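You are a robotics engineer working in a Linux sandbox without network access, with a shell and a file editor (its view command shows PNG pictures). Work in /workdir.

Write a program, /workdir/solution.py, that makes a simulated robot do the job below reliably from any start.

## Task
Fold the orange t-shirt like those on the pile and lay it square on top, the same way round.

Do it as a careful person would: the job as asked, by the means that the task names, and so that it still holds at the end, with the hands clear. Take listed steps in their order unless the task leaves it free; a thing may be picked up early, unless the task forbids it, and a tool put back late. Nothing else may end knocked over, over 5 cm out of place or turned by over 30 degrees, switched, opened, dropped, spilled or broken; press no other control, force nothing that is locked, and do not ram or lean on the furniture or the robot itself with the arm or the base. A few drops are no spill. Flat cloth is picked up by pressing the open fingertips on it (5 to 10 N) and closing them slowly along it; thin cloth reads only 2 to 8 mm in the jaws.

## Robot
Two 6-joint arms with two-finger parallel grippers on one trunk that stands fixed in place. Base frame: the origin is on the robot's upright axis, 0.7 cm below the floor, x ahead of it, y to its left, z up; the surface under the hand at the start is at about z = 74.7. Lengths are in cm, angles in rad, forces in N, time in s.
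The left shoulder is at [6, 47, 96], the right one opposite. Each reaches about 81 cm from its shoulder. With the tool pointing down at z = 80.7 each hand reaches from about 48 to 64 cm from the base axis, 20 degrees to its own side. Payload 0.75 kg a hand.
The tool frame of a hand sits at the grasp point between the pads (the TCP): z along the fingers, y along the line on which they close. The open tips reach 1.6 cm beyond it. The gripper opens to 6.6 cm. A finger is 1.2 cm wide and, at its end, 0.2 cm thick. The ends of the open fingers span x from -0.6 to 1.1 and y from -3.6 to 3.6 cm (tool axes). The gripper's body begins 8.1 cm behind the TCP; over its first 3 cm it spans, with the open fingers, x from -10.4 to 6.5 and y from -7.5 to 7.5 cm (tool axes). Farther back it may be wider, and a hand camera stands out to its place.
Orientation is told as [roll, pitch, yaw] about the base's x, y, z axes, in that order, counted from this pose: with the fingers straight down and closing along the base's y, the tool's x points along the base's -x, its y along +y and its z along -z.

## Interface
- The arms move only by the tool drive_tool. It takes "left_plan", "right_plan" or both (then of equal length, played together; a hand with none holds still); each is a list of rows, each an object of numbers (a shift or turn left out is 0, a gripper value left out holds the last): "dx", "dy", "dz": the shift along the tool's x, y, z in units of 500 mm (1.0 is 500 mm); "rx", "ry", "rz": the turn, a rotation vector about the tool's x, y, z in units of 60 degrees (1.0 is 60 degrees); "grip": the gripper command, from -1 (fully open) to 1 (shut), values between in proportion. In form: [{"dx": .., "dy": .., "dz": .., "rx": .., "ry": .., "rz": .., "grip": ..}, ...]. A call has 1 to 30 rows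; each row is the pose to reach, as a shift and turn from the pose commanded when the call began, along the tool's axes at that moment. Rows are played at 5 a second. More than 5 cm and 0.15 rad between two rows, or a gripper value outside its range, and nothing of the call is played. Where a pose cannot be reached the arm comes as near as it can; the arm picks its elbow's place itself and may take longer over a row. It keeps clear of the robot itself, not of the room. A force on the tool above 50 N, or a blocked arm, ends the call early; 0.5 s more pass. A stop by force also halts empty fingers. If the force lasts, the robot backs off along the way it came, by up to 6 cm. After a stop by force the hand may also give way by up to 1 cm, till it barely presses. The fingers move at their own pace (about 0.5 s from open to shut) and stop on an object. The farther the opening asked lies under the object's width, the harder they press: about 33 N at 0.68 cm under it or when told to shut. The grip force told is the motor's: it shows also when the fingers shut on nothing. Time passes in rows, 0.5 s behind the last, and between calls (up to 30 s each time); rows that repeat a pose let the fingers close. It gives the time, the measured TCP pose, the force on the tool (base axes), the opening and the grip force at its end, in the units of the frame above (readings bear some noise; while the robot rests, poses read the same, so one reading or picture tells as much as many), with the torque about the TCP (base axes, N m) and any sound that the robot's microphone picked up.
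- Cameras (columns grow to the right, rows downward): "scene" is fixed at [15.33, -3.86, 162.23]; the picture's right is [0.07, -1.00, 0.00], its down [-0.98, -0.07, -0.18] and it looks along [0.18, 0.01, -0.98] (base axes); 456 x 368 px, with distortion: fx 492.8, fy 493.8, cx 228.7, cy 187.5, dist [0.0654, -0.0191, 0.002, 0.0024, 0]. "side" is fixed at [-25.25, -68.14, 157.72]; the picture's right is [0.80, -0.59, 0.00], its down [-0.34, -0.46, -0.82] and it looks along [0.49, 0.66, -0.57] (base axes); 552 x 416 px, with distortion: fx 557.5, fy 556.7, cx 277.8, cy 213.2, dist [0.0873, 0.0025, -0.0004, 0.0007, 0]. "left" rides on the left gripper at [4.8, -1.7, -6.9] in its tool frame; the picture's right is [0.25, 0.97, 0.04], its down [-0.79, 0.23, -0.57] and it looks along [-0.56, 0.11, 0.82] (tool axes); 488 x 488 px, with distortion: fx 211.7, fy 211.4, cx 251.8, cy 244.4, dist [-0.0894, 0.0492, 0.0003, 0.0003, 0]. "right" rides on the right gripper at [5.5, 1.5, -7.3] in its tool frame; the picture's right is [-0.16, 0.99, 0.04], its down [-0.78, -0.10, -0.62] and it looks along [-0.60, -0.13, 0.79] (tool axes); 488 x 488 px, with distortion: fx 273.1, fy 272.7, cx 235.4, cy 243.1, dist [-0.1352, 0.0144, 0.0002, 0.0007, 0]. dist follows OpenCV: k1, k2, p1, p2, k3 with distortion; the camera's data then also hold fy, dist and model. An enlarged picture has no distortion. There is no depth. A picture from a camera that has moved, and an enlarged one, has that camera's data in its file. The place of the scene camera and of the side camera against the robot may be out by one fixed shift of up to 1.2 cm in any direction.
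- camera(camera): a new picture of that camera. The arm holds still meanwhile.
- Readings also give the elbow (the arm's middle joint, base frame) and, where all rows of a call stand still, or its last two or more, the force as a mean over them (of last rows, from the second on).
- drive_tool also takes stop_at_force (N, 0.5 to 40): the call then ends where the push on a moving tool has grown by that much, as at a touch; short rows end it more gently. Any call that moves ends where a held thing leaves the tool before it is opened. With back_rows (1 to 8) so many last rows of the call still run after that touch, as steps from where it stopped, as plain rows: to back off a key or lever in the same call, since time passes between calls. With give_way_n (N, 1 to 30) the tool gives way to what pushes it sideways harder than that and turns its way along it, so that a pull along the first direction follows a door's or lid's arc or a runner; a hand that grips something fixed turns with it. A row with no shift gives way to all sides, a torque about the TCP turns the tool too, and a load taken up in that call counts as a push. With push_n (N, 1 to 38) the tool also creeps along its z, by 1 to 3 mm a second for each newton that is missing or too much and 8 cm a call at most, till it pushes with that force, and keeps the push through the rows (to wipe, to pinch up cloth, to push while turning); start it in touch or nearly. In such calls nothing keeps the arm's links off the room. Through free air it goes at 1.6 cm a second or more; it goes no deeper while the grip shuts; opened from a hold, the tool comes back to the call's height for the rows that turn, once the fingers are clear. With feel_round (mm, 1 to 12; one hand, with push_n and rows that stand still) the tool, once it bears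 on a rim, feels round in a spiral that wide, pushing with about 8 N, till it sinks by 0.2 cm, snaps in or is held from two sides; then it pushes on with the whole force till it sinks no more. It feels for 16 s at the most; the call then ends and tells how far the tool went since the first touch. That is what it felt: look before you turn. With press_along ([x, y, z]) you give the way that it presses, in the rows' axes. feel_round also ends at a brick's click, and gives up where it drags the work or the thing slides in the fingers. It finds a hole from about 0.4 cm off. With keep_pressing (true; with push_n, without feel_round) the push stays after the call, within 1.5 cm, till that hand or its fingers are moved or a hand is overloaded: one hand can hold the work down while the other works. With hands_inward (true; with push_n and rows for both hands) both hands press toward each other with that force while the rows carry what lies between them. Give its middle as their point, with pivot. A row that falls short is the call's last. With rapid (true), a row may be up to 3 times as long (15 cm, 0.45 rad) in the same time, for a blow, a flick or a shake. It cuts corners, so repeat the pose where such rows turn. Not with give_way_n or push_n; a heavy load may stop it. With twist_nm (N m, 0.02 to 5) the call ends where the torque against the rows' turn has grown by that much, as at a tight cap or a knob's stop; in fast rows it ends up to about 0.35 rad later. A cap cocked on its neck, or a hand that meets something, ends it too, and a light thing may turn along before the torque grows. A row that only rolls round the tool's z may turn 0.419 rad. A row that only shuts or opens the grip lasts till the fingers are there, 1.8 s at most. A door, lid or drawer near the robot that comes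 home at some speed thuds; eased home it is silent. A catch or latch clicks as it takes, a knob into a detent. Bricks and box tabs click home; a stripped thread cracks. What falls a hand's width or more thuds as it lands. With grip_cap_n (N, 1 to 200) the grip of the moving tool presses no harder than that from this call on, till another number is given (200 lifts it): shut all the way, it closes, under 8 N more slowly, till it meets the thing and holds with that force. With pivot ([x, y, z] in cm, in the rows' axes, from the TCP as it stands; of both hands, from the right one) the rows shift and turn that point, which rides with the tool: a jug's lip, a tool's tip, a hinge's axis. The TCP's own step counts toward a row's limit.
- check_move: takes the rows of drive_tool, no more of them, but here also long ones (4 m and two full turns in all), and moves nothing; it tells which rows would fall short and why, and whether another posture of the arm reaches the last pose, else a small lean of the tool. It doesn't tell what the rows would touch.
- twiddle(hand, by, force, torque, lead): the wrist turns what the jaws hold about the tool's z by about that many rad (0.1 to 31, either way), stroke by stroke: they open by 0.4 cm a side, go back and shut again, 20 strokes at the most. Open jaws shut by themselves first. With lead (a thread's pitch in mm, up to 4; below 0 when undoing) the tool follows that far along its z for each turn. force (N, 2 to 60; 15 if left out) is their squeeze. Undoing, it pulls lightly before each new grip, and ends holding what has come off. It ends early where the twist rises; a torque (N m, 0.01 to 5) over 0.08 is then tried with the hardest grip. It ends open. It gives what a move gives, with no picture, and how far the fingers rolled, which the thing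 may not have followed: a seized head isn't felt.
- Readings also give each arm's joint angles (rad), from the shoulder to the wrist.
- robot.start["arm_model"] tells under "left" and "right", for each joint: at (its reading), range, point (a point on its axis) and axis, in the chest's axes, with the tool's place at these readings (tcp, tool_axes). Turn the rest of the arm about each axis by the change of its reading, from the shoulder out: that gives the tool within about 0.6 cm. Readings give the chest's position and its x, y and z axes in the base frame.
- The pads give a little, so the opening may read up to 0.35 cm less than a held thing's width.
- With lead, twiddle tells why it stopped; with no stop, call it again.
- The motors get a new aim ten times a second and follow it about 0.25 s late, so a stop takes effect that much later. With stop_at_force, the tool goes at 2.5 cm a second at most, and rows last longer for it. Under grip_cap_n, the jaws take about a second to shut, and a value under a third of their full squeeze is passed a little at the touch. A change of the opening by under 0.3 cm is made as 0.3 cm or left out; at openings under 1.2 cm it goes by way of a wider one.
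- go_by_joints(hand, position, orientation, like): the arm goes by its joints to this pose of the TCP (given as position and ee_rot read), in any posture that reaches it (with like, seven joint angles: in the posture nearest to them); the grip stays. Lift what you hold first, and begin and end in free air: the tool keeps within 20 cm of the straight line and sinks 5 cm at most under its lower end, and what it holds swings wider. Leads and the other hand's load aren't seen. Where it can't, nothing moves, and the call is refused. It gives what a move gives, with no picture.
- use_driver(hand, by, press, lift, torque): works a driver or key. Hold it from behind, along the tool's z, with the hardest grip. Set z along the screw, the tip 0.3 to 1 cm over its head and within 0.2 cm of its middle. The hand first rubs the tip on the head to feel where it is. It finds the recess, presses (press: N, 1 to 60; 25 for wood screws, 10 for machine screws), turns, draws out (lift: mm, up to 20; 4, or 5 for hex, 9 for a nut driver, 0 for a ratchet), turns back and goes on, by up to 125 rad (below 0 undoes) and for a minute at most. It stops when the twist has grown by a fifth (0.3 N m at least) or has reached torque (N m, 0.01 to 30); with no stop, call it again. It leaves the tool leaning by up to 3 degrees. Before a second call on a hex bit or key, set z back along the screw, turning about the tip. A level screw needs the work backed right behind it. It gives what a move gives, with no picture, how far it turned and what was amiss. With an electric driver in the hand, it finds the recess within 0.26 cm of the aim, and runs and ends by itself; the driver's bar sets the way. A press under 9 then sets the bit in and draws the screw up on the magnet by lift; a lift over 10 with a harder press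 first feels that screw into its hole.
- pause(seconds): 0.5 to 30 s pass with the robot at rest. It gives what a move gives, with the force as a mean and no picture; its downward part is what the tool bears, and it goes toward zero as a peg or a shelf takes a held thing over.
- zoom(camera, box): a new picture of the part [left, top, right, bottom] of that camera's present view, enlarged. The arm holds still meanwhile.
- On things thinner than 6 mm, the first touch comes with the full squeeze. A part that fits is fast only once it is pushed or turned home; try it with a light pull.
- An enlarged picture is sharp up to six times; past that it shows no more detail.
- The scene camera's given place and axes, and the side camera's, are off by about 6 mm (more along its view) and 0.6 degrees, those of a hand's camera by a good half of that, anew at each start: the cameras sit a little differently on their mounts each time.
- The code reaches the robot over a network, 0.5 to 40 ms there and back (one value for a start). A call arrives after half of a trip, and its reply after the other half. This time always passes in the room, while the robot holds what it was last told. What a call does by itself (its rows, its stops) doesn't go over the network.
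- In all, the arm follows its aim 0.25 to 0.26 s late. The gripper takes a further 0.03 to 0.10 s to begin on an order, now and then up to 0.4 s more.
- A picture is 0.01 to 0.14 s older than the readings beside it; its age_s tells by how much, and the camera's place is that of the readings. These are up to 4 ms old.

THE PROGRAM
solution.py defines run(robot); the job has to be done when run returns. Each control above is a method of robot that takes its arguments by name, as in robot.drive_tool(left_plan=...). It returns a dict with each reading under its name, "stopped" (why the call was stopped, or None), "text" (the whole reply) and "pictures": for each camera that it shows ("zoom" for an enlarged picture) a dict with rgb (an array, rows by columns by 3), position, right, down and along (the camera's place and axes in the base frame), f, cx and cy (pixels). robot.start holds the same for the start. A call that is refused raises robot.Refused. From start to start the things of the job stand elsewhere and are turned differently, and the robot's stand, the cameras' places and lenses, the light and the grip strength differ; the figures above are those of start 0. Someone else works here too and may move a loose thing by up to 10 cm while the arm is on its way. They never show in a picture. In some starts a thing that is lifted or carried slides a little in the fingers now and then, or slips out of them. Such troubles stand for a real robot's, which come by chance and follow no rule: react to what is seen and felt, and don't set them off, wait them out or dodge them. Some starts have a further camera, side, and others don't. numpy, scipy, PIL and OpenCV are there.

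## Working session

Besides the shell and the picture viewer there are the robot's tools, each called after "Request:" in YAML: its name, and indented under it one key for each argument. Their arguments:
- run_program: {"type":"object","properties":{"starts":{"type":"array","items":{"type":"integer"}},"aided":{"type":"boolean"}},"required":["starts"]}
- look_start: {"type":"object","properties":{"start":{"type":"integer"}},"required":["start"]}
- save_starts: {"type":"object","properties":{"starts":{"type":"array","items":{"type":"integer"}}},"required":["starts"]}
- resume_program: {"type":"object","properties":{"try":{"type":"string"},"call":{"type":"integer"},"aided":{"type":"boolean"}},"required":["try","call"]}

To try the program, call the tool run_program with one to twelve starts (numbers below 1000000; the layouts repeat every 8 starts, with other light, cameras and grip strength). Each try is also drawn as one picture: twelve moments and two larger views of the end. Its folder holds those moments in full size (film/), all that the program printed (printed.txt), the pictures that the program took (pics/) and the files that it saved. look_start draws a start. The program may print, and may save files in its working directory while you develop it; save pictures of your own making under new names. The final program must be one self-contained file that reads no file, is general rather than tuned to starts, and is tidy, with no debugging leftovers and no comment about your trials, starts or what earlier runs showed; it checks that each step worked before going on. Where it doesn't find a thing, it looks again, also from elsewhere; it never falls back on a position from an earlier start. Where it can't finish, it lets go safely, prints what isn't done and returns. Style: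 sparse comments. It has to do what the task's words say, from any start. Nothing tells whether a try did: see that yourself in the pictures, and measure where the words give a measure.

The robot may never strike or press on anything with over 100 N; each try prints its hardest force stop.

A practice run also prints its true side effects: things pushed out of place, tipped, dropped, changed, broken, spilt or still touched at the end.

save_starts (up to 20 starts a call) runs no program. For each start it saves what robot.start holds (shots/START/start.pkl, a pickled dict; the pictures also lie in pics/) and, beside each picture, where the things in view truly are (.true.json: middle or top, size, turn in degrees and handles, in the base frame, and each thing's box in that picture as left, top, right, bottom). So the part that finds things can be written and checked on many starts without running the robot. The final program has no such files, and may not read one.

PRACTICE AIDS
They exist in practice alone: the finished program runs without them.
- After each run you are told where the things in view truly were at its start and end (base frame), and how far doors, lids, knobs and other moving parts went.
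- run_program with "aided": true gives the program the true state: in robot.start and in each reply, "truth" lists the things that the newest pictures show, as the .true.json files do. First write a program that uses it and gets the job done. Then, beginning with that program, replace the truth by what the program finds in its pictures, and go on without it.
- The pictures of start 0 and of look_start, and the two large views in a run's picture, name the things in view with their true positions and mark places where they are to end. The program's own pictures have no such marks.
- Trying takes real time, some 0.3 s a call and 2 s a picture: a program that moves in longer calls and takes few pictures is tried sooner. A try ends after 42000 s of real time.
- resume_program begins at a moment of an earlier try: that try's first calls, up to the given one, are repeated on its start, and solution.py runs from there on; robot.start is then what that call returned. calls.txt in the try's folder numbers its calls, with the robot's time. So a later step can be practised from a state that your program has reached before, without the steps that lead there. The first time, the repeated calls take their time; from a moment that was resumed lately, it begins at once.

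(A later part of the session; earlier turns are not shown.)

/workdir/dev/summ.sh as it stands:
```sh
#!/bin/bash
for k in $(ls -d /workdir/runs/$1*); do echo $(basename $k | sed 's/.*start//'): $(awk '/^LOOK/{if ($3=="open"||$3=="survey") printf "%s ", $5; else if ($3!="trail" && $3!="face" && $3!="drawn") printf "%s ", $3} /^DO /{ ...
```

Request:
run_program:
  starts: [108,109,110,111,112,113,114,115,116,117,118,119]
  aided: true

```text
start 108: the program ran to its end; ended at 491 s after 473 calls; force stops 0; side effects: tee pile was pushed out of place; picture: runs/049_start108/film.png
truly, at the start (base frame, cm): orange t-shirt middle [45.6, -8.2, 76.7], its own corners (two of the hem, then the upper outer ends) [[37.5, -8.3, 74.1], [39.8, -16.2, 74.3], [44.5, -17.0, 74.0], [40.2, 1.5, 74.0]], the middle of its top edge [56.4, -9.7, 75.2], 20% lying open; folded orange t-shirt middle [38.6, -38.0, 78.9]; folded orange t-shirt middle [39.0, -38.4, 76.8]; folded orange t-shirt middle [38.9, -37.6, 74.9]
truly, at the end (base frame, cm): orange t-shirt middle [53.1, 1.0, 74.4], its own corners (two of the hem, then the upper outer ends) [[30.5, -14.7, 75.2], [28.0, 15.6, 75.5], [62.7, 25.1, 74.2], [67.4, -15.1, 76.2]], the middle of its top edge [75.2, 1.4, 74.1], 88% lying open; folded orange t-shirt middle [39.4, -43.3, 78.5]; folded orange t-shirt middle [39.7, -43.3, 76.6]; folded orange t-shirt middle [40.1, -42.3, 74.8]
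Not done: out of time

start 109: the program ran to its end; ended at 713 s after 700 calls; force stops 0; side effects: none; picture: runs/049_start109/film.png
truly, at the start (base frame, cm): orange t-shirt middle [46.9, 9.9, 76.9], its own corners (two of the hem, then the upper outer ends) [[41.6, 13.6, 74.0], [47.7, 13.1, 75.9], [52.3, 3.9, 73.9], [41.3, 17.0, 73.9]], the middle of its top edge [58.8, 10.7, 74.0], 20% lying open; folded orange t-shirt middle [53.8, -19.8, 78.7]; folded orange t-shirt middle [53.7, -20.4, 76.7]; folded orange t-shirt middle [54.3, -19.7, 74.8]
truly, at the end (base frame, cm): orange t-shirt middle [53.7, -20.1, 80.6], its own corners (two of the hem, then the upper outer ends) [[63.6, -20.0, 80.2], [64.9, -25.0, 80.2], [50.8, -16.5, 79.4], [52.9, -11.1, 80.4]], the middle of its top edge [64.1, -23.5, 81.3], 23% lying open

start 110: the program ran to its end; ended at 566 s after 591 calls; force stops 0; side effects: tee pile was pushed out of place; picture: runs/049_start110/film.png
truly, at the start (base frame, cm): orange t-shirt middle [45.7, 2.9, 76.5], its own corners (two of the hem, then the upper outer ends) [[43.1, -0.5, 74.3], [47.3, -4.7, 78.2], [45.1, -8.5, 73.4], [38.2, 10.2, 73.4]], the middle of its top edge [55.0, 0.5, 74.3], 17% lying open
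truly, at the end (base frame, cm): orange t-shirt middle [42.1, 21.4, 74.6], its own corners (two of the hem, then the upper outer ends) [[33.7, 27.1, 74.1], [34.4, 21.1, 74.7], [36.4, 20.2, 73.9], [41.8, 21.6, 75.9]], the middle of its top edge [28.5, 20.8, 73.5], 27% lying open
Not done: out of time

start 111: the program ran to its end; ended at 591 s after 597 calls; force stops 0; side effects: none; picture: runs/049_start111/film.png
truly, at the start (base frame, cm): orange t-shirt middle [39.3, 1.6, 76.5], its own corners (two of the hem, then the upper outer ends) [[33.2, 1.2, 73.3], [40.7, -3.5, 73.6], [42.7, -4.0, 73.3], [35.6, 7.8, 73.3]], the middle of its top edge [49.4, -0.1, 73.3], 17% lying open; folded orange t-shirt middle [42.7, -45.1, 78.1]; folded orange t-shirt middle [42.9, -45.6, 76.1]
truly, at the end (base frame, cm): orange t-shirt middle [42.6, -47.5, 79.9], its own corners (two of the hem, then the upper outer ends) [[51.1, -39.6, 81.6], [53.4, -45.7, 80.0], [40.1, -47.7, 80.8], [40.6, -42.9, 80.2]], the middle of its top edge [51.0, -40.4, 81.6], 27% lying open; folded orange t-shirt middle [42.8, -44.9, 77.7]; folded orange t-shirt middle [43.1, -46.0, 75.8]; folded orange t-shirt middle [43.3, -45.5, 74.0]

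start 112: the program ran to its end; ended at 679 s after 705 calls; force stops 0; side effects: tee pile was pushed out of place; picture: runs/049_start112/film.png
truly, at the start (base frame, cm): orange t-shirt middle [36.0, -4.8, 77.7], its own corners (two of the hem, then the upper outer ends) [[29.8, -14.2, 75.1], [33.1, -11.2, 75.5], [38.4, -14.7, 74.8], [31.3, 5.5, 74.8]], the middle of its top edge [42.5, -12.8, 74.9], 20% lying open; folded orange t-shirt middle [49.4, -36.4, 79.6]; folded orange t-shirt middle [49.6, -36.9, 77.6]; folded orange t-shirt middle [49.8, -36.1, 75.7]
truly, at the end (base frame, cm): orange t-shirt middle [39.8, -18.3, 80.6], its own corners (two of the hem, then the upper outer ends) [[50.7, -15.9, 82.1], [50.5, -23.3, 81.8], [38.1, -20.7, 80.1], [37.4, -17.0, 79.6]], the middle of its top edge [50.6, -20.3, 82.0], 26% lying open; folded orange t-shirt middle [39.8, -16.6, 78.8]
Not done: the shirt was not found

start 113: the program ran to its end; ended at 654 s after 655 calls; force stops 5, the hardest at 62 N; side effects: none; picture: runs/049_start113/film.png
truly, at the start (base frame, cm): orange t-shirt middle [43.9, 1.9, 77.3], its own corners (two of the hem, then the upper outer ends) [[42.5, -13.1, 75.9], [45.7, -8.1, 75.0], [44.4, -4.9, 74.8], [36.4, 12.9, 74.8]], the middle of its top edge [54.6, 3.9, 75.9], 23% lying open; folded orange t-shirt middle [48.4, -26.4, 79.7]; folded orange t-shirt middle [48.0, -26.9, 77.6]; folded orange t-shirt middle [48.8, -26.6, 75.7]
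truly, at the end (base frame, cm): orange t-shirt middle [46.1, -25.5, 81.4], its own corners (two of the hem, then the upper outer ends) [[55.4, -30.5, 81.7], [50.6, -33.4, 82.2], [47.2, -24.2, 80.8], [49.0, -24.4, 80.5]], the middle of its top edge [55.2, -29.1, 83.7], 23% lying open; folded orange t-shirt middle [47.0, -26.4, 79.0]; folded orange t-shirt middle [46.9, -26.7, 77.2]; folded orange t-shirt middle [47.7, -26.3, 75.5]

start 114: the program ran to its end; ended at 632 s after 652 calls; force stops 0; side effects: tee pile was pushed out of place; picture: runs/049_start114/film.png
truly, at the start (base frame, cm): orange t-shirt middle [48.5, 8.8, 76.8], its own corners (two of the hem, then the upper outer ends) [[40.3, 12.6, 73.9], [44.9, 7.4, 73.8], [47.3, 2.6, 73.8], [38.9, 19.5, 73.8]], the middle of its top edge [59.2, 7.5, 75.0], 19% lying open; folded orange t-shirt middle [41.8, -33.2, 78.6]; folded orange t-shirt middle [42.1, -33.7, 76.6]; folded orange t-shirt middle [42.1, -32.9, 74.7]
truly, at the end (base frame, cm): orange t-shirt middle [38.2, 12.2, 77.2], its own corners (two of the hem, then the upper outer ends) [[40.9, 16.6, 74.6], [31.8, 1.9, 73.9], [42.8, 11.2, 74.2], [32.4, 20.2, 73.8]], the middle of its top edge [47.3, 9.5, 73.9], 21% lying open
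Not done: out of time

start 115: the program ran to its end; ended at 535 s after 516 calls; force stops 0; side effects: none; picture: runs/049_start115/film.png
truly, at the start (base frame, cm): orange t-shirt middle [43.2, -4.3, 77.4], its own corners (two of the hem, then the upper outer ends) [[35.9, -6.6, 74.2], [41.8, -4.7, 75.2], [45.5, -12.7, 74.1], [37.5, 5.4, 74.1]], the middle of its top edge [54.5, -9.6, 74.7], 17% lying open; folded orange t-shirt middle [47.0, -44.6, 78.9]; folded orange t-shirt middle [46.4, -44.6, 76.9]
truly, at the end (base frame, cm): orange t-shirt middle [45.8, -45.3, 80.8], its own corners (two of the hem, then the upper outer ends) [[48.6, -56.5, 80.6], [41.9, -56.9, 80.9], [49.4, -43.4, 81.0], [48.3, -44.3, 79.0]], the middle of its top edge [46.0, -57.0, 80.6], 25% lying open; folded orange t-shirt middle [46.7, -44.4, 78.4]; folded orange t-shirt middle [46.2, -44.8, 76.5]; folded orange t-shirt middle [47.0, -45.5, 74.8]

start 116: the program ran to its end; ended at 444 s after 418 calls; force stops 0; side effects: tee pile was pushed out of place; picture: runs/049_start116/film.png
truly, at the start (base frame, cm): orange t-shirt middle [45.6, -8.2, 76.7], its own corners (two of the hem, then the upper outer ends) [[37.5, -8.3, 74.1], [39.8, -16.2, 74.3], [44.5, -17.0, 74.0], [40.2, 1.5, 74.0]], the middle of its top edge [56.4, -9.7, 75.2], 20% lying open; folded orange t-shirt middle [38.6, -38.0, 78.9]; folded orange t-shirt middle [39.0, -38.4, 76.8]; folded orange t-shirt middle [38.9, -37.6, 74.9]
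truly, at the end (base frame, cm): orange t-shirt middle [52.8, 0.8, 74.4], its own corners (two of the hem, then the upper outer ends) [[29.2, -14.7, 74.7], [29.1, 14.7, 75.9], [67.7, 21.2, 75.8], [65.1, -24.6, 74.2]], the middle of its top edge [74.4, 1.6, 74.1], 88% lying open; folded orange t-shirt middle [39.1, -43.6, 78.6]; folded orange t-shirt middle [39.6, -43.5, 76.6]; folded orange t-shirt middle [40.0, -42.5, 74.8]
Not done: out of time

start 117: the program ran to its end; ended at 493 s after 477 calls; force stops 0; side effects: tee pile was pushed out of place; picture: runs/049_start117/film.png
truly, at the start (base frame, cm): orange t-shirt middle [46.9, 9.9, 76.9], its own corners (two of the hem, then the upper outer ends) [[41.6, 13.6, 74.0], [47.7, 13.1, 75.9], [52.2, 4.0, 73.9], [41.3, 17.0, 73.9]], the middle of its top edge [58.8, 10.7, 74.0], 20% lying open; folded orange t-shirt middle [53.8, -19.7, 78.7]; folded orange t-shirt middle [53.7, -20.3, 76.7]; folded orange t-shirt middle [54.3, -19.7, 74.8]
truly, at the end (base frame, cm): orange t-shirt middle [33.5, 5.2, 74.8], its own corners (two of the hem, then the upper outer ends) [[50.0, -8.1, 74.0], [34.0, -22.9, 74.1], [40.1, 1.3, 73.9], [42.2, 24.4, 74.9]], the middle of its top edge [24.6, 22.1, 74.3], 54% lying open; folded orange t-shirt middle [53.5, -41.6, 78.4]; folded orange t-shirt middle [53.6, -41.2, 76.5]; folded orange t-shirt middle [54.2, -40.0, 74.7]
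Not done: out of time

start 118: the program ran to its end; ended at 506 s after 525 calls; force stops 0; side effects: none; picture: runs/049_start118/film.png
truly, at the start (base frame, cm): orange t-shirt middle [45.7, 2.9, 76.5], its own corners (two of the hem, then the upper outer ends) [[43.1, -0.5, 74.3], [47.3, -4.7, 78.2], [45.1, -8.5, 73.4], [38.2, 10.2, 73.4]], the middle of its top edge [55.0, 0.5, 74.3], 17% lying open; folded orange t-shirt middle [50.9, -34.5, 78.2]; folded orange t-shirt middle [51.0, -35.1, 76.2]; folded orange t-shirt middle [51.3, -34.3, 74.2]
truly, at the end (base frame, cm): orange t-shirt middle [48.9, -36.5, 79.9], its own corners (two of the hem, then the upper outer ends) [[58.7, -33.7, 80.2], [58.5, -38.9, 79.7], [45.2, -40.3, 79.8], [41.9, -35.0, 79.6]], the middle of its top edge [61.3, -33.0, 79.6], 26% lying open; folded orange t-shirt middle [50.8, -35.6, 77.5]; folded orange t-shirt middle [51.3, -36.0, 75.7]; folded orange t-shirt middle [51.8, -35.2, 74.1]

start 119: the program ran to its end; ended at 451 s after 424 calls; force stops 0; side effects: none; picture: runs/049_start119/film.png
truly, at the start (base frame, cm): orange t-shirt middle [39.3, 1.6, 76.5], its own corners (two of the hem, then the upper outer ends) [[33.2, 1.2, 73.3], [40.7, -3.5, 73.6], [42.7, -4.0, 73.3], [35.6, 7.8, 73.3]], the middle of its top edge [49.4, -0.1, 73.3], 17% lying open
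truly, at the end (base frame, cm): orange t-shirt middle [51.3, 0.6, 74.1], its own corners (two of the hem, then the upper outer ends) [[27.8, -0.1, 75.8], [27.3, 2.2, 74.3], [54.6, -2.5, 75.0], [55.6, 1.8, 76.6]], the middle of its top edge [73.5, 1.2, 73.5], 43% lying open; folded orange t-shirt middle [42.7, -45.1, 78.1]; folded orange t-shirt middle [42.9, -45.6, 76.1]; folded orange t-shirt middle [43.0, -44.8, 74.1]
Not done: out of time
```

```bash
cd /workdir/dev; ./summ.sh 049; grep -H "^CHECK\|^ true\|^overhang\|^lowest\|^drawn" ../runs/049*/log.txt | sed 's/.*start//; s/.log.txt//' | cut -c1-250; cat snaps.py; cat t_st.py | cut -c1-250
```

```text
108: 292 room L 468 L 980 L 1174 H 1751 fold half strip [SETBACK the sides are not folded to width] 794 L 574 L 1029 C 1239 H 1588 [FAILED out of time] 81min
109: 301 room L 577 L 1018 L 1076 L 1017 L 1093 C 1223 H across 1615 fold half strip packet packet packet lain lain top pushed [DONE] 129min
110: 264 room L 581 L 1435 H 1566 H across 1631 fold half strip packet packet packet packet [MISSED] packet [MISSED] packet [MISSED] [SETBACK the hands do not get all layers of the folded shirt] 476 [FAILED out of time] 85min
111: 266 L [SETBACK an arm could not follow] 262 L 379 L 1379 H 1752 H across 1695 H 1612 fold half strip packet packet packet lain lain top pushed [DONE] 115min
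112: 310 room L 655 L 1161 C 1298 H across 1738 fold half strip packet packet packet lain lain top [SETBACK the shirt does not lie evenly] clear clear clear clear 23 0 [FAILED the shirt was not found] 129min
113: 380 room L 636 L 1012 L 1224 L 1253 H across 1521 H 1619 fold half strip packet packet packet lain lain top pushed [DONE] 123min
114: 334 room L [SETBACK a hand has no hold of the cloth] 355 L 667 L 971 L 1125 C 1291 H 1720 H 1685 fold half strip packet packet packet lain top [SETBACK the print does not lie as on the pile] clear clear 338 [FAILED out of time] 115min
115: 272 L 448 L 1063 C 1284 H across 1645 fold half strip packet packet packet lain top pushed [DONE] 102min
116: 329 room L 629 L 985 C 1358 L 937 L 792 L 844 L 1048 C 1209 H 1622 [FAILED out of time] 81min
117: 300 room L 694 L 1105 C 1256 H across 1688 fold half strip packet [SETBACK row 4 steps farther than a row can; nothing moved] 477 L 317 L 960 [FAILED out of time] 90min
118: 270 room L 527 L 800 C 1216 H 1734 fold half strip packet packet packet lain lain top pushed [DONE] 104min
119: 263 L [SETBACK a hand has no hold of the cloth] 259 L [SETBACK a hand has no hold of the cloth] 260 L [SETBACK a hand has no hold of the cloth] 256 L 338 L 960 L 1166 C 1233 H 1734 fold half strip [SETBACK the sides are not folded to width] 753 [FAILED out of time] 81min
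109:drawn 8.372556061475404 true [7.   0.23] seen -7.0225560614754095 short 1.3499999999999943 moves [-0.85 -0.85 -0.8  -0.7 ]
109:lowest [-0.5, -0.8]
109: true [[-10.3, 10.2], [-8.8, -9.5], [9.0, -8.1], [8.5, 9.6]] pile [[-9.4, 8.8], [-8.5, -9.9], [9.3, -9.3], [11.1, 9.3]] neck [ 7.97 -1.57] thick 6.4
109:overhang [[0.7, 1.2, 1.0, -2.1], [1.6, 1.5, 0.7, -1.3], [0.7, -0.4, -0.6, -0.2], [0.6, 1.3, 1.3, 0.9]] lime [[-3.0, -2.1]]
109: true [[-10.4, -7.8], [7.5, -8.5], [8.2, 9.5], [-10.4, 12.2]] pile [[-9.1, 8.6], [-8.5, -9.9], [9.4, -9.3], [11.1, 9.3]] neck [ 6.67 -1.63] thick 6.5
109:overhang [[2.3, 2.2, 1.2, -1.8], [-0.2, -0.2, -0.1, 0.8], [-0.5, -0.4, -0.6, -0.2], [0.5, 1.3, 1.3, 0.7]] lime [[-4.0, -0.7]]
109: true [[-9.9, -8.6], [8.8, -9.7], [11.0, 6.0], [-8.3, 11.3]] pile [[-9.3, 8.7], [-8.6, -9.9], [9.4, -9.4], [11.3, 9.2]] neck [ 9.96 -3.59] thick 5.4
109:overhang [[1.1, 1.0, 0.0, -0.2], [-0.1, 0.5, 1.1, 1.9], [-0.1, -0.3, -0.2, -0.3], [-0.6, -2.0, 0.5, -0.2]] lime [[-3.1, -1.7], [-3.1, -1.6], [-3.0, -1.7], [-3.0, -1.7]]
109:CHECK 1.9460760096695626 [-3.06 -1.7 ] 1.7999999999999998 6.15
109: true [[-9.1, -9.7], [9.8, -8.7], [10.0, 7.1], [-9.6, 10.3]] pile [[-9.6, 7.6], [-7.7, -10.8], [10.2, -8.3], [10.0, 10.5]] neck [10.15 -2.55] thick 5.3
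110:drawn 7.058356251668606 true [ 6.48 -0.47] seen -12.408356251668604 short 0 moves []
110:lowest [-0.35, -0.8]
110:lowest [-0.35, -0.8]
110:lowest [-0.5, -0.8]
111:drawn 6.554602338459318 true [7.11 0.42] seen -11.904602338459318 short 0 moves []
111:lowest [0.1, -0.8]
111: true [[-13.0, 4.0], [-8.3, -14.8], [8.3, -11.5], [6.8, 6.5]] pile [[-9.6, 9.5], [-9.2, -9.2], [9.2, -9.8], [11.9, 8.1]] neck [6.74 1.6 ] thick 6.6
111:overhang [[-0.0, 0.1, -1.7, -10.0], [3.7, 3.8, -2.4, -10.0], [-9.3, -7.3, -5.3, -3.4], [-1.6, -0.0, 1.6, -1.0]] lime [[-4.0, -2.5]]
111: true [[-12.0, 7.5], [-11.0, -12.7], [6.4, -11.3], [8.2, 6.3]] pile [[-9.5, 9.5], [-9.3, -8.9], [9.2, -9.8], [11.9, 8.1]] neck [7.45 1.33] thick 6.5
111:overhang [[-0.0, 0.1, 0.2, -10.0], [2.1, 2.0, -2.4, -10.0], [-9.3, -7.3, -5.3, -3.4], [-1.4, -0.6, 0.2, 1.1]] lime [[-4.3, -0.3]]
111: true [[-11.4, 7.4], [-11.1, -12.8], [8.2, -13.1], [10.6, 5.3]] pile [[-9.5, 9.5], [-9.3, -9.1], [9.3, -9.8], [12.0, 8.1]] neck [ 9.43 -0.59] thick 3.8
111:overhang [[-0.2, -0.2, -0.4, -0.0], [2.1, 2.0, 2.1, 2.7], [0.7, -0.3, -0.1, -0.2], [-2.4, -2.0, -1.4, -0.8]] lime [[-3.8, -0.7], [-3.6, -0.5], [-3.6, -0.5]]
111:CHECK 2.673138669458279 [-3.58 -0.55] 2.549999999999999 4.95
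111: true [[-11.2, 7.9], [-11.6, -12.1], [7.6, -13.2], [10.8, 5.1]] pile [[-9.1, 9.7], [-9.6, -8.6], [9.2, -9.9], [11.8, 8.1]] neck [ 9.32 -0.76] thick 3.8
112:drawn 7.0467779842101805 true [ 7.89 -0.52] seen -11.996777984210176 short 0 moves []
112:lowest [-0.19999999999999998, -0.8]
112: true [[-10.8, 6.9], [-8.9, -12.1], [10.5, -10.2], [7.8, 9.0]] pile [[-9.6, -9.0], [11.1, -7.1], [12.4, 7.9], [-8.9, 9.6]] neck [ 8.5  -0.36] thick 5.8
112:overhang [[1.2, 1.4, 1.9, -4.6], [3.5, 3.5, 2.2, 2.8], [1.6, -0.3, -0.4, -7.0], [0.7, 1.6, 1.8, 1.3]] lime [[-3.7, -2.7]]
112: true [[-11.5, -9.2], [8.6, -10.8], [9.0, 8.8], [-9.7, 10.8]] pile [[-9.4, -9.1], [11.2, -7.1], [12.4, 7.9], [-8.7, 9.6]] neck [ 8.4  -0.56] thick 5.7
112:overhang [[2.1, 2.3, 2.1, -1.7], [1.5, 1.5, 1.5, 3.7], [0.7, -0.5, 0.0, 0.7], [-2.0, -1.5, -1.0, 1.3]] lime [[-4.0, -0.8]]
112: true [[-10.0, -11.1], [10.9, -11.3], [13.4, 5.7], [-9.3, 9.0]] pile [[-8.2, -10.2], [9.6, -8.6], [11.3, 9.4], [-9.9, 8.4]] neck [11.19 -1.79] thick 3.3
112:overhang [[2.0, 2.0, 2.2, 2.7], [0.1, 0.1, 0.3, 0.7], [1.1, 0.9, 1.3, 1.3], [-2.2, -2.0, -1.6, -1.1]] lime [[-3.3, -0.2], [-3.3, 0.2], [-3.6, -0.1], [-3.5, -0.0]]
112:CHECK 2.661675072391674 [-3.45 -0.08] -2.6999999999999997 4.6499999999999995
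112: true [[-10.0, -11.1], [10.9, -11.3], [13.4, 5.7], [-9.3, 9.0]] pile [[-8.2, -10.2], [9.6, -8.6], [11.3, 9.4], [-9.9, 8.4]] neck [11.19 -1.79] thick 3.3
112: true [[-10.2, -10.9], [10.9, -11.3], [13.4, 5.8], [-10.5, 8.8]] pile [[-8.5, -10.2], [9.6, -8.6], [11.3, 9.5], [-10.1, 8.4]] neck [10.97 -1.61] thick 3.1
112: true [[-10.1, -11.0], [10.9, -11.5], [13.5, 5.0], [-10.2, 8.9]] pile [[-8.5, -10.1], [9.6, -8.7], [11.4, 9.1], [-9.9, 8.5]] neck [11.06 -2.41] thick 3.0
112: true [[-10.1, -10.9], [10.9, -11.4], [13.5, 5.0], [-10.3, 8.9]] pile [[-8.6, -10.1], [9.6, -8.7], [11.3, 9.2], [-10.0, 8.6]] neck [10.95 -2.32] thick 3.3
113:drawn 7.5315443701896285 true [6.93 0.77] seen -7.081544370189627 short 0.45000000000000195 moves [-0.9  -0.95 -1.  ]
113:lowest [-0.8, -0.8]
113: true [[-12.1, -9.0], [6.7, -5.7], [7.0, 6.4], [-11.8, 10.8]] pile [[-8.8, -9.5], [9.1, -9.3], [11.6, 9.0], [-9.6, 8.7]] neck [4.88 2.74] thick 4.5
113:overhang [[1.7, 1.7, 2.2, -5.2], [0.7, -0.1, -0.8, -2.6], [-1.3, -0.8, -0.3, -9.2], [1.6, 1.8, -0.1, 1.6]] lime [[-5.2, 1.3]]
113: true [[-11.0, 9.7], [-9.5, -10.4], [8.7, -5.8], [7.1, 6.7]] pile [[-11.4, -7.0], [9.1, -9.2], [11.5, 9.0], [-9.5, 8.6]] neck [5.91 2.43] thick 4.5
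113:overhang [[1.4, 1.5, 2.2, -6.4], [3.1, 2.0, 0.2, -1.1], [-0.5, -0.7, -0.2, -8.7], [0.6, 1.4, 1.5, 0.9]] lime [[-3.4, 0.6]]
113: true [[-9.5, -10.4], [9.7, -6.3], [10.2, 7.5], [-11.3, 9.5]] pile [[-11.4, -7.0], [9.2, -9.2], [11.5, 9.2], [-9.6, 8.5]] neck [8.2  2.63] thick 4.2
113:overhang [[0.5, 0.7, 0.4, 0.4], [1.7, 0.8, 0.2, -0.5], [-0.7, -0.5, -0.5, -0.1], [0.2, 0.8, -2.1, -1.2]] lime [[-3.0, 0.9], [-3.2, 1.1], [-3.2, 1.1]]
113:CHECK 1.7399006014935061 [-3.2   1.09] 2.249999999999999 5.55
113: true [[-9.3, -10.8], [10.0, -6.1], [9.8, 7.8], [-11.2, 9.4]] pile [[-8.8, -10.0], [9.9, -8.8], [11.0, 9.7], [-9.3, 8.3]] neck [8.19 2.72] thick 4.2
114:drawn 8.0223517089108 true [7.75 1.6 ] seen -7.872351708910797 short 0.1500000000000039 moves [-1.5  -1.6  -1.5  -1.55 -1.6  -1.6  -1.65]
114:lowest [-0.8, -0.8]
114: true [[-10.6, -7.0], [10.4, -6.1], [12.3, 8.1], [-8.3, 12.1]] pile [[-8.9, -9.2], [9.0, -9.9], [11.9, 8.3], [-9.5, 9.2]] neck [11.19  0.58] thick 6.2
114:overhang [[-9.6, -9.6, 2.2, -0.1], [-9.6, -9.6, -8.1, -5.1], [-10.9, -10.9, 1.6, 2.9], [-10.9, -10.9, -7.9, -3.5]] lime []
114: true [[-10.6, -6.9], [10.2, -9.7], [14.9, 5.1], [-7.3, 12.2]] pile [[-9.1, -9.2], [8.9, -9.9], [11.9, 8.5], [-9.4, 9.3]] neck [12.53 -0.91] thick 3.9
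114:overhang [[-1.3, 2.2, 1.6, 0.4], [-0.3, -0.1, -0.1, 0.2], [1.7, 1.6, 3.1, 2.2], [-0.0, -0.7, -0.0, -0.2]] lime [[-1.5, 2.3], [-1.4, 1.4], [-1.5, 2.2]]
114:CHECK 3.07407155768513 [-1.47  2.25] 2.8500000000000005 7.3500000000000005
114: true [[-10.6, -6.9], [10.2, -9.7], [14.9, 5.1], [-7.3, 12.2]] pile [[-9.1, -9.2], [8.9, -9.9], [11.9, 8.5], [-9.4, 9.3]] neck [12.53 -0.91] thick 3.9
114: true [[-15.0, 33.7], [-10.2, 15.9], [8.6, 31.1], [1.3, 36.9]] pile [[-9.0, -9.2], [9.0, -9.9], [11.9, 8.4], [-9.3, 9.2]] neck [ 4.91 26.43] thick 5.7
115:drawn 7.533404140745549 true [7.9  0.16] seen -7.783404140745548 short -0.24999999999999822 moves [-0.4  -0.35 -0.4  -0.35 -0.35 -0.35 -0.4 ]
115:lowest [-0.35, -0.8]
115: true [[-9.7, -9.5], [9.5, -10.0], [10.0, 8.8], [-9.0, 10.6]] pile [[-10.0, 8.9], [-8.6, -9.8], [9.6, -9.4], [11.3, 8.9]] neck [ 6.63 -1.53] thick 6.9
115:overhang [[0.7, 0.9, 0.3, -0.8], [0.6, 0.6, 0.3, -1.3], [0.0, -0.4, 1.2, 1.4], [0.3, -2.3, -2.3, -2.9]] lime [[-2.5, 0.7]]
115: true [[-9.5, -9.9], [10.5, -11.7], [13.0, 6.7], [-8.0, 10.2]] pile [[-9.9, 9.0], [-8.9, -9.7], [9.7, -9.3], [11.3, 9.0]] neck [12.07 -3.35] thick 3.5
115:overhang [[-9.5, 0.1, -0.1, 0.2], [0.8, 1.0, 1.3, 1.9], [1.7, 1.9, 2.9, 2.2], [0.0, -3.3, -4.2, -1.1]] lime [[-1.6, -0.4], [-1.5, -0.8], [-1.5, -0.1], [-1.6, -0.1], [-1.7, -0.2]]
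115:CHECK 2.9141615981552107 [-1.56 -0.19] 2.249999999999999 5.1
115: true [[-8.8, -10.7], [12.1, -10.0], [12.2, 7.9], [-8.5, 9.5]] pile [[-8.2, -10.5], [10.5, -8.1], [10.3, 10.1], [-9.9, 8.5]] neck [12.42 -2.22] thick 3.3
117:drawn 7.968944830126219 true [9.21 0.43] seen -9.218944830126219 short -1.25 moves []
118:drawn 8.02940876387472 true [7.14 0.84] seen -6.9794087638747175 short 1.0500000000000025 moves [-1.1  -1.1  -1.2  -1.1  -1.   -0.95]
118:lowest [-0.35, -0.8]
118: true [[-13.2, -7.8], [5.1, -9.2], [4.3, 8.9], [-13.1, 10.2]] pile [[-9.1, -9.2], [8.9, -9.7], [11.9, 8.4], [-9.2, 9.3]] neck [8.18 1.04] thick 3.3
118:overhang [[1.4, 1.3, 1.0, -1.0], [0.2, 0.4, 0.2, 0.0], [-0.9, -0.6, -0.2, -0.1], [2.5, 0.9, 0.9, 2.9]] lime [[-5.8, 1.2]]
118: true [[-11.6, -8.8], [7.2, -9.5], [6.3, 7.3], [-12.2, 9.3]] pile [[-11.5, -6.6], [8.8, -9.7], [11.8, 8.5], [-9.2, 9.3]] neck [9.49 0.77] thick 3.2
118:overhang [[0.5, 0.7, 0.8, -0.8], [1.1, 1.4, 1.2, -0.3], [-0.3, -0.3, -0.2, -0.1], [1.1, 1.5, 1.8, 1.8]] lime [[-4.2, 0.5]]
118: true [[-11.8, -8.7], [8.8, -9.9], [9.8, 7.5], [-12.0, 9.4]] pile [[-11.6, -6.6], [8.9, -9.8], [11.8, 8.6], [-9.1, 9.3]] neck [10.71 -0.21] thick 3.4
118:overhang [[0.5, 0.7, 0.6, 0.6], [1.3, 1.5, 1.5, 0.7], [0.2, 0.1, -0.0, -0.2], [1.0, 1.3, 1.6, 1.4]] lime [[-3.7, 0.6], [-3.9, -0.2], [-3.9, 0.9], [-3.9, -0.3], [-3.9, 0.8]]
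118:CHECK 1.5839904612639888 [-3.9   0.58] 2.55 4.3500000000000005
118: true [[-11.6, 9.5], [-12.1, -8.5], [8.8, -10.0], [9.9, 7.2]] pile [[-8.6, 9.3], [-9.5, -9.0], [8.9, -9.7], [11.7, 8.5]] neck [10.81 -0.3 ] thick 3.2
import sys,glob,cv2,numpy as np,re
fs=[f for d in sys.argv[1].split(',') for f in sorted(glob.glob(f'/workdir/runs/{d}*/snap*.jpg')) if re.search(sys.argv[2],f.split('/')[-1])]; n=int(sys.argv[3]); cols=int(sys.argv[4])
ims=[]
for f in fs:
    im=cv2.resize(cv2.imread(f),(n,n),interpolation=cv2.INTER_AREA); cv2.putText(im,f.split('/')[-2].split('start')[-1]+' '+f.split('snap')[-1][:-4],(2,12),0,.45,(255,255,255),1); ims.append(im)
ims+=[ims[0]*0]*(-len(ims)%cols); cv2.imwrite('/workdir/m.png',np.vstack([np.hstack(ims[i:i+cols]) for i in range(0,len(ims),cols)]))
exec(open('/workdir/dev/off.py').read())
rows=[]
for a in sys.argv[1:]:
  for D in sorted(glob.glob(f'/workdir/runs/{a}*')):
    fs=sorted(glob.glob(D+'/look*.pkl'),key=lambda f:int(f.split('/look')[1].split('_')[0]))
    for i,f in enumerate(fs):
        if not f.endswith('_top.pkl') or 'pushed' in fs[i-1]: continue
        b=[g for g in fs[:i] if 'packet' in g or 'turned' in g][-1]; H=[]
        for g in (b,f):
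            d=pickle.load(open(g,'rb')); V=load_views(d); p=d['pile']; pose=Pose(*p['centre'],p['angle']); H.append(relief(V,d['z'],pose))
        T=H[1]-H[0]; inner=(abs(PATCH)<np.array([p['length'],p['width']])/2-2.8).all(-1)
        print(f[14:],'cover %.2f'%(T[inner]>.7).mean(),'thick',np.percentile(T[inner],[2,10,50,90,99]),'bare',np.percentile(H[0][inner],[1,50,99])-p['height'])
        rgb=V[0].flat(d['z']+7.5)[0]; px=to_pixels(pose.world(PATCH*1.25)).astype('f4'); rgb=cv2.remap(rgb,px[...,0],px[...,1],cv2.INTER_CUBIC).clip(0,255).astype('u1')[...,::-1].copy()
        cv2.putText(rgb,D[14:].replace('start',''),(2,12),0,.45,(255,255,255),1)
        C=lambda h,m: cv2.applyColorMap((h/m*255).clip(0,255).astype('u1'),cv2.COLORMAP_TURBO)
        rows.append(np.vstack([rgb,C(H[1],12),C(T,6)]))
cv2.imwrite('/workdir/m.png',np.hstack(rows))
```

```bash
cd /workdir/dev; python3 snaps.py 049 '_end' 480 3
```

```text
(no output)
```

View /workdir/m.png

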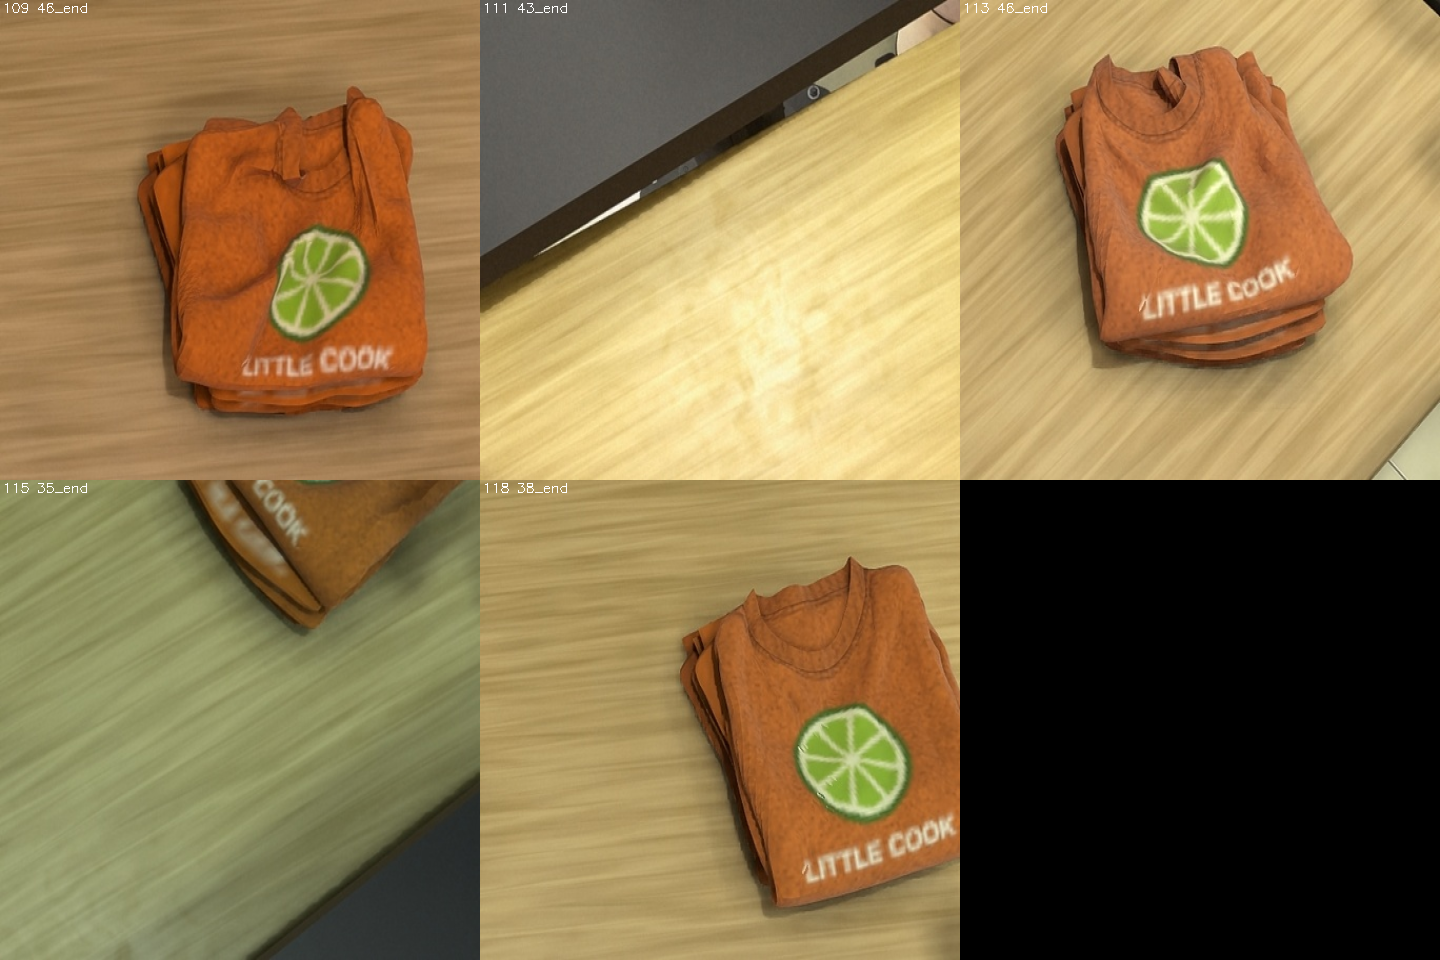

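```bash
cd /workdir/dev; cat off.py | cut -c1-220; cat seq.py | cut -c1-250;  cat crop.py | cut -c1-250; python3 t_st.py 049; python3 -c "
import cv2; im=cv2.imread('/workdir/m.png'); cv2.imwrite('/workdir/m.png',cv2.resize(im,None,fx=1.4,fy=1.4,interpolation=cv2.INTER_CUBIC))"
```

```text
import os,sys,glob; os.makedirs('/tmp/mock',exist_ok=True); os.chdir('/tmp/mock')
for _f in ('motion','vision','scene','shirt','job'): exec(compile(open(f'/workdir/dev/{_f}.py').read(),_f+'.py','exec'))
def load_views(d):
    V=[]
    for tiles,tool,e in d['views']:
        v=View([{**t,'rgb':cv2.imdecode(t['rgb'],1)} for t in tiles],tool); v.error=e; V.append(v)
    return V
def load_look(f,full=False):
    d=pickle.load(open(f,'rb')); p=d['pile']; d['pile']=Block(p['centre'],p['angle'],p['length'],p['width'],p['height'])
    if full:
        V=load_views(d); top=polygon(d['table'])
        for v in V: v.classify(d['z'],top)
        s=Sight(V,d['z'],top,d['pile'])
    else:
        s=Sight.__new__(Sight); s.mask=np.unpackbits(d['mask']).reshape(GRID.shape[:2])>0; s.area=area(s.mask)
        s.depth=blur(ndimage.distance_transform_edt(s.mask)-ndimage.distance_transform_edt(~s.mask),.3)/SCALE
    d['im']=cv2.imread(f[:-3]+'jpg'); d['tee']=next((t for t in d['truth'] if 'own_corners' in t),None)
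    if not full:
        c=chroma(d['im'][...,::-1]); s.green=morph((c[...,0]<-.02)&(c[...,1]>.2),cv2.MORPH_CLOSE,.6)&s.mask
    return s,d
def line(im,pts,col,closed=True): cv2.polylines(im,[np.round(to_pixels(pts)*16).astype('i4')],closed,col,1,cv2.LINE_AA,4)
def dot(im,p,col,r=2): cv2.circle(im,tuple(np.round(to_pixels(p[:2])).astype(int).tolist()),r,col,-1)
def sheet(ims,cols,sc=1,box=(52,-26)):
    ims=[cv2.resize(i[30:360,(64-box[0])*5:(64-box[1])*5],None,fx=sc,fy=sc,interpolation=cv2.INTER_AREA if sc<1 else cv2.INTER_CUBIC) for i in ims]; ims+=[ims[0]*0]*(-len(ims)%cols)
    cv2.imwrite('/workdir/m.png',np.vstack([np.hstack(ims[i:i+cols]) for i in range(0,len(ims),cols)]))
def text(im,s,row=0): cv2.putText(im,s,(66,48+18*row),0,.55,(255,255,255),3); cv2.putText(im,s,(66,48+18*row),0,.55,(0,0,0),1)
exec(open('/workdir/dev/off.py').read())
import re
# seq.py RUN tagregex size px [starts]: one row per start, crops round the shirt
rows=[]; size=float(sys.argv[3]); px=int(sys.argv[4])
for D in sorted(glob.glob(f'/workdir/runs/{sys.argv[1]}_*'),key=lambda d:int(d.split('start')[-1])):
    k=D.split('start')[-1]
    if sys.argv[5:] and k not in sys.argv[5:]: continue
    ims=[]
    for f in sorted(glob.glob(D+'/look*.pkl'),key=lambda f:int(f.split('/look')[1].split('_')[0])):
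        if not re.search(sys.argv[2],f.split('/')[-1]): continue
        d=pickle.load(open(f,'rb')); m=np.unpackbits(d['mask']).reshape(GRID.shape[:2])>0
        top=re.search('lain|top|clear|pushed',f); c=d['pile']['centre'] if top or not m.any() else (GRID[m].max(0)+GRID[m].min(0))/2
        V=load_views(d); v=V[0]; g=c+np.moveaxis(np.mgrid[size/2:-size/2:px*1j,size/2:-size/2:px*1j],0,-1); rays=np.float32(v.rays(g.reshape(-1,2),d['z']+(7 if top else 1))).reshape(px,px,3); im=np.zeros((px,px,3),'u1')
        for t in v.tiles:
            u,w=project(t,rays); ok=(u>1)&(w>1)&(u<t['rgb'].shape[1]-2)&(w<t['rgb'].shape[0]-2); im[ok]=cv2.remap(t['rgb'],u,w,cv2.INTER_LINEAR)[ok]
        im=np.ascontiguousarray(im[...,::-1]); cv2.putText(im,k+' '+f.split('look')[-1][:-4],(2,12),0,.45,(255,255,255),1); ims.append(im)
    if ims: rows.append(ims)
cols=int(os.environ.get('COLS',0))
if cols: a=sum(rows,[]); rows=[a[i:i+cols] for i in range(0,len(a),cols)]
n=max(map(len,rows)); cv2.imwrite('/workdir/m.png',np.vstack([np.hstack(r+[r[0]*0]*(n-len(r))) for r in rows]))
exec(open('/workdir/dev/off.py').read())
import re
# crop.py RUN tagregex x y height sizex sizey pxpercm cols [starts]
x,y,h,sx,sy,k=map(float,sys.argv[3:9]); cols=int(sys.argv[9]); ims=[]
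for D in sorted(glob.glob(f'/workdir/runs/{sys.argv[1]}_*'),key=lambda d:int(d.split('start')[-1])):
    s=D.split('start')[-1]
    if sys.argv[10:] and s not in sys.argv[10:]: continue
    for f in sorted(glob.glob(D+'/look*.pkl'),key=lambda f:int(f.split('/look')[1].split('_')[0])):
        if not re.search(sys.argv[2],f.split('/')[-1]): continue
        d=pickle.load(open(f,'rb')); v=load_views(d)[0]; g=np.array([x,y])+np.moveaxis(np.mgrid[sx/2:-sx/2:-1/k,sy/2:-sy/2:-1/k],0,-1); rays=np.float32(v.rays(g.reshape(-1,2),d['z']+h)).reshape(*g.shape[:2],3); im=np.zeros(rays.shape,'u1')
        for t in v.tiles:
            u,w=project(t,rays); ok=(u>1)&(w>1)&(u<t['rgb'].shape[1]-2)&(w<t['rgb'].shape[0]-2); im[ok]=cv2.remap(t['rgb'],u,w,cv2.INTER_CUBIC)[ok]
        im=np.ascontiguousarray(im[...,::-1]); cv2.putText(im,s+' '+f.split('look')[-1][:-4],(2,12),0,.45,(255,255,255),1); ims.append(im)
ims+=[ims[0]*0]*(-len(ims)%cols); cv2.imwrite('/workdir/m.png',np.vstack([np.hstack(ims[i:i+cols]) for i in range(0,len(ims),cols)]))
049_start109/look44_top.pkl cover 1.00 thick [1.65 2.25 3.6  4.95 6.15] bare [-1.43 -0.68  0.67]
049_start111/look41_top.pkl cover 1.00 thick [2.4  2.85 3.6  4.65 4.95] bare [-1.74 -0.69  0.96]
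049_start112/look38_top.pkl cover 0.90 thick [-2.4   0.75  3.15  4.05  4.8 ] bare [-1.4 -0.5  1. ]
049_start113/look44_top.pkl cover 1.00 thick [1.95 2.55 3.75 4.95 5.7 ] bare [-1.52 -0.77  0.43]
049_start114/look38_top.pkl cover 1.00 thick [2.7  3.15 3.9  5.1  7.5 ] bare [-2.89 -0.34  0.56]
049_start115/look33_top.pkl cover 1.00 thick [1.95 2.7  3.9  4.65 5.1 ] bare [-1.33 -0.43  1.22]
049_start118/look36_top.pkl cover 0.99 thick [2.4  2.55 3.45 4.05 4.35] bare [-0.91 -0.16  1.19]
```

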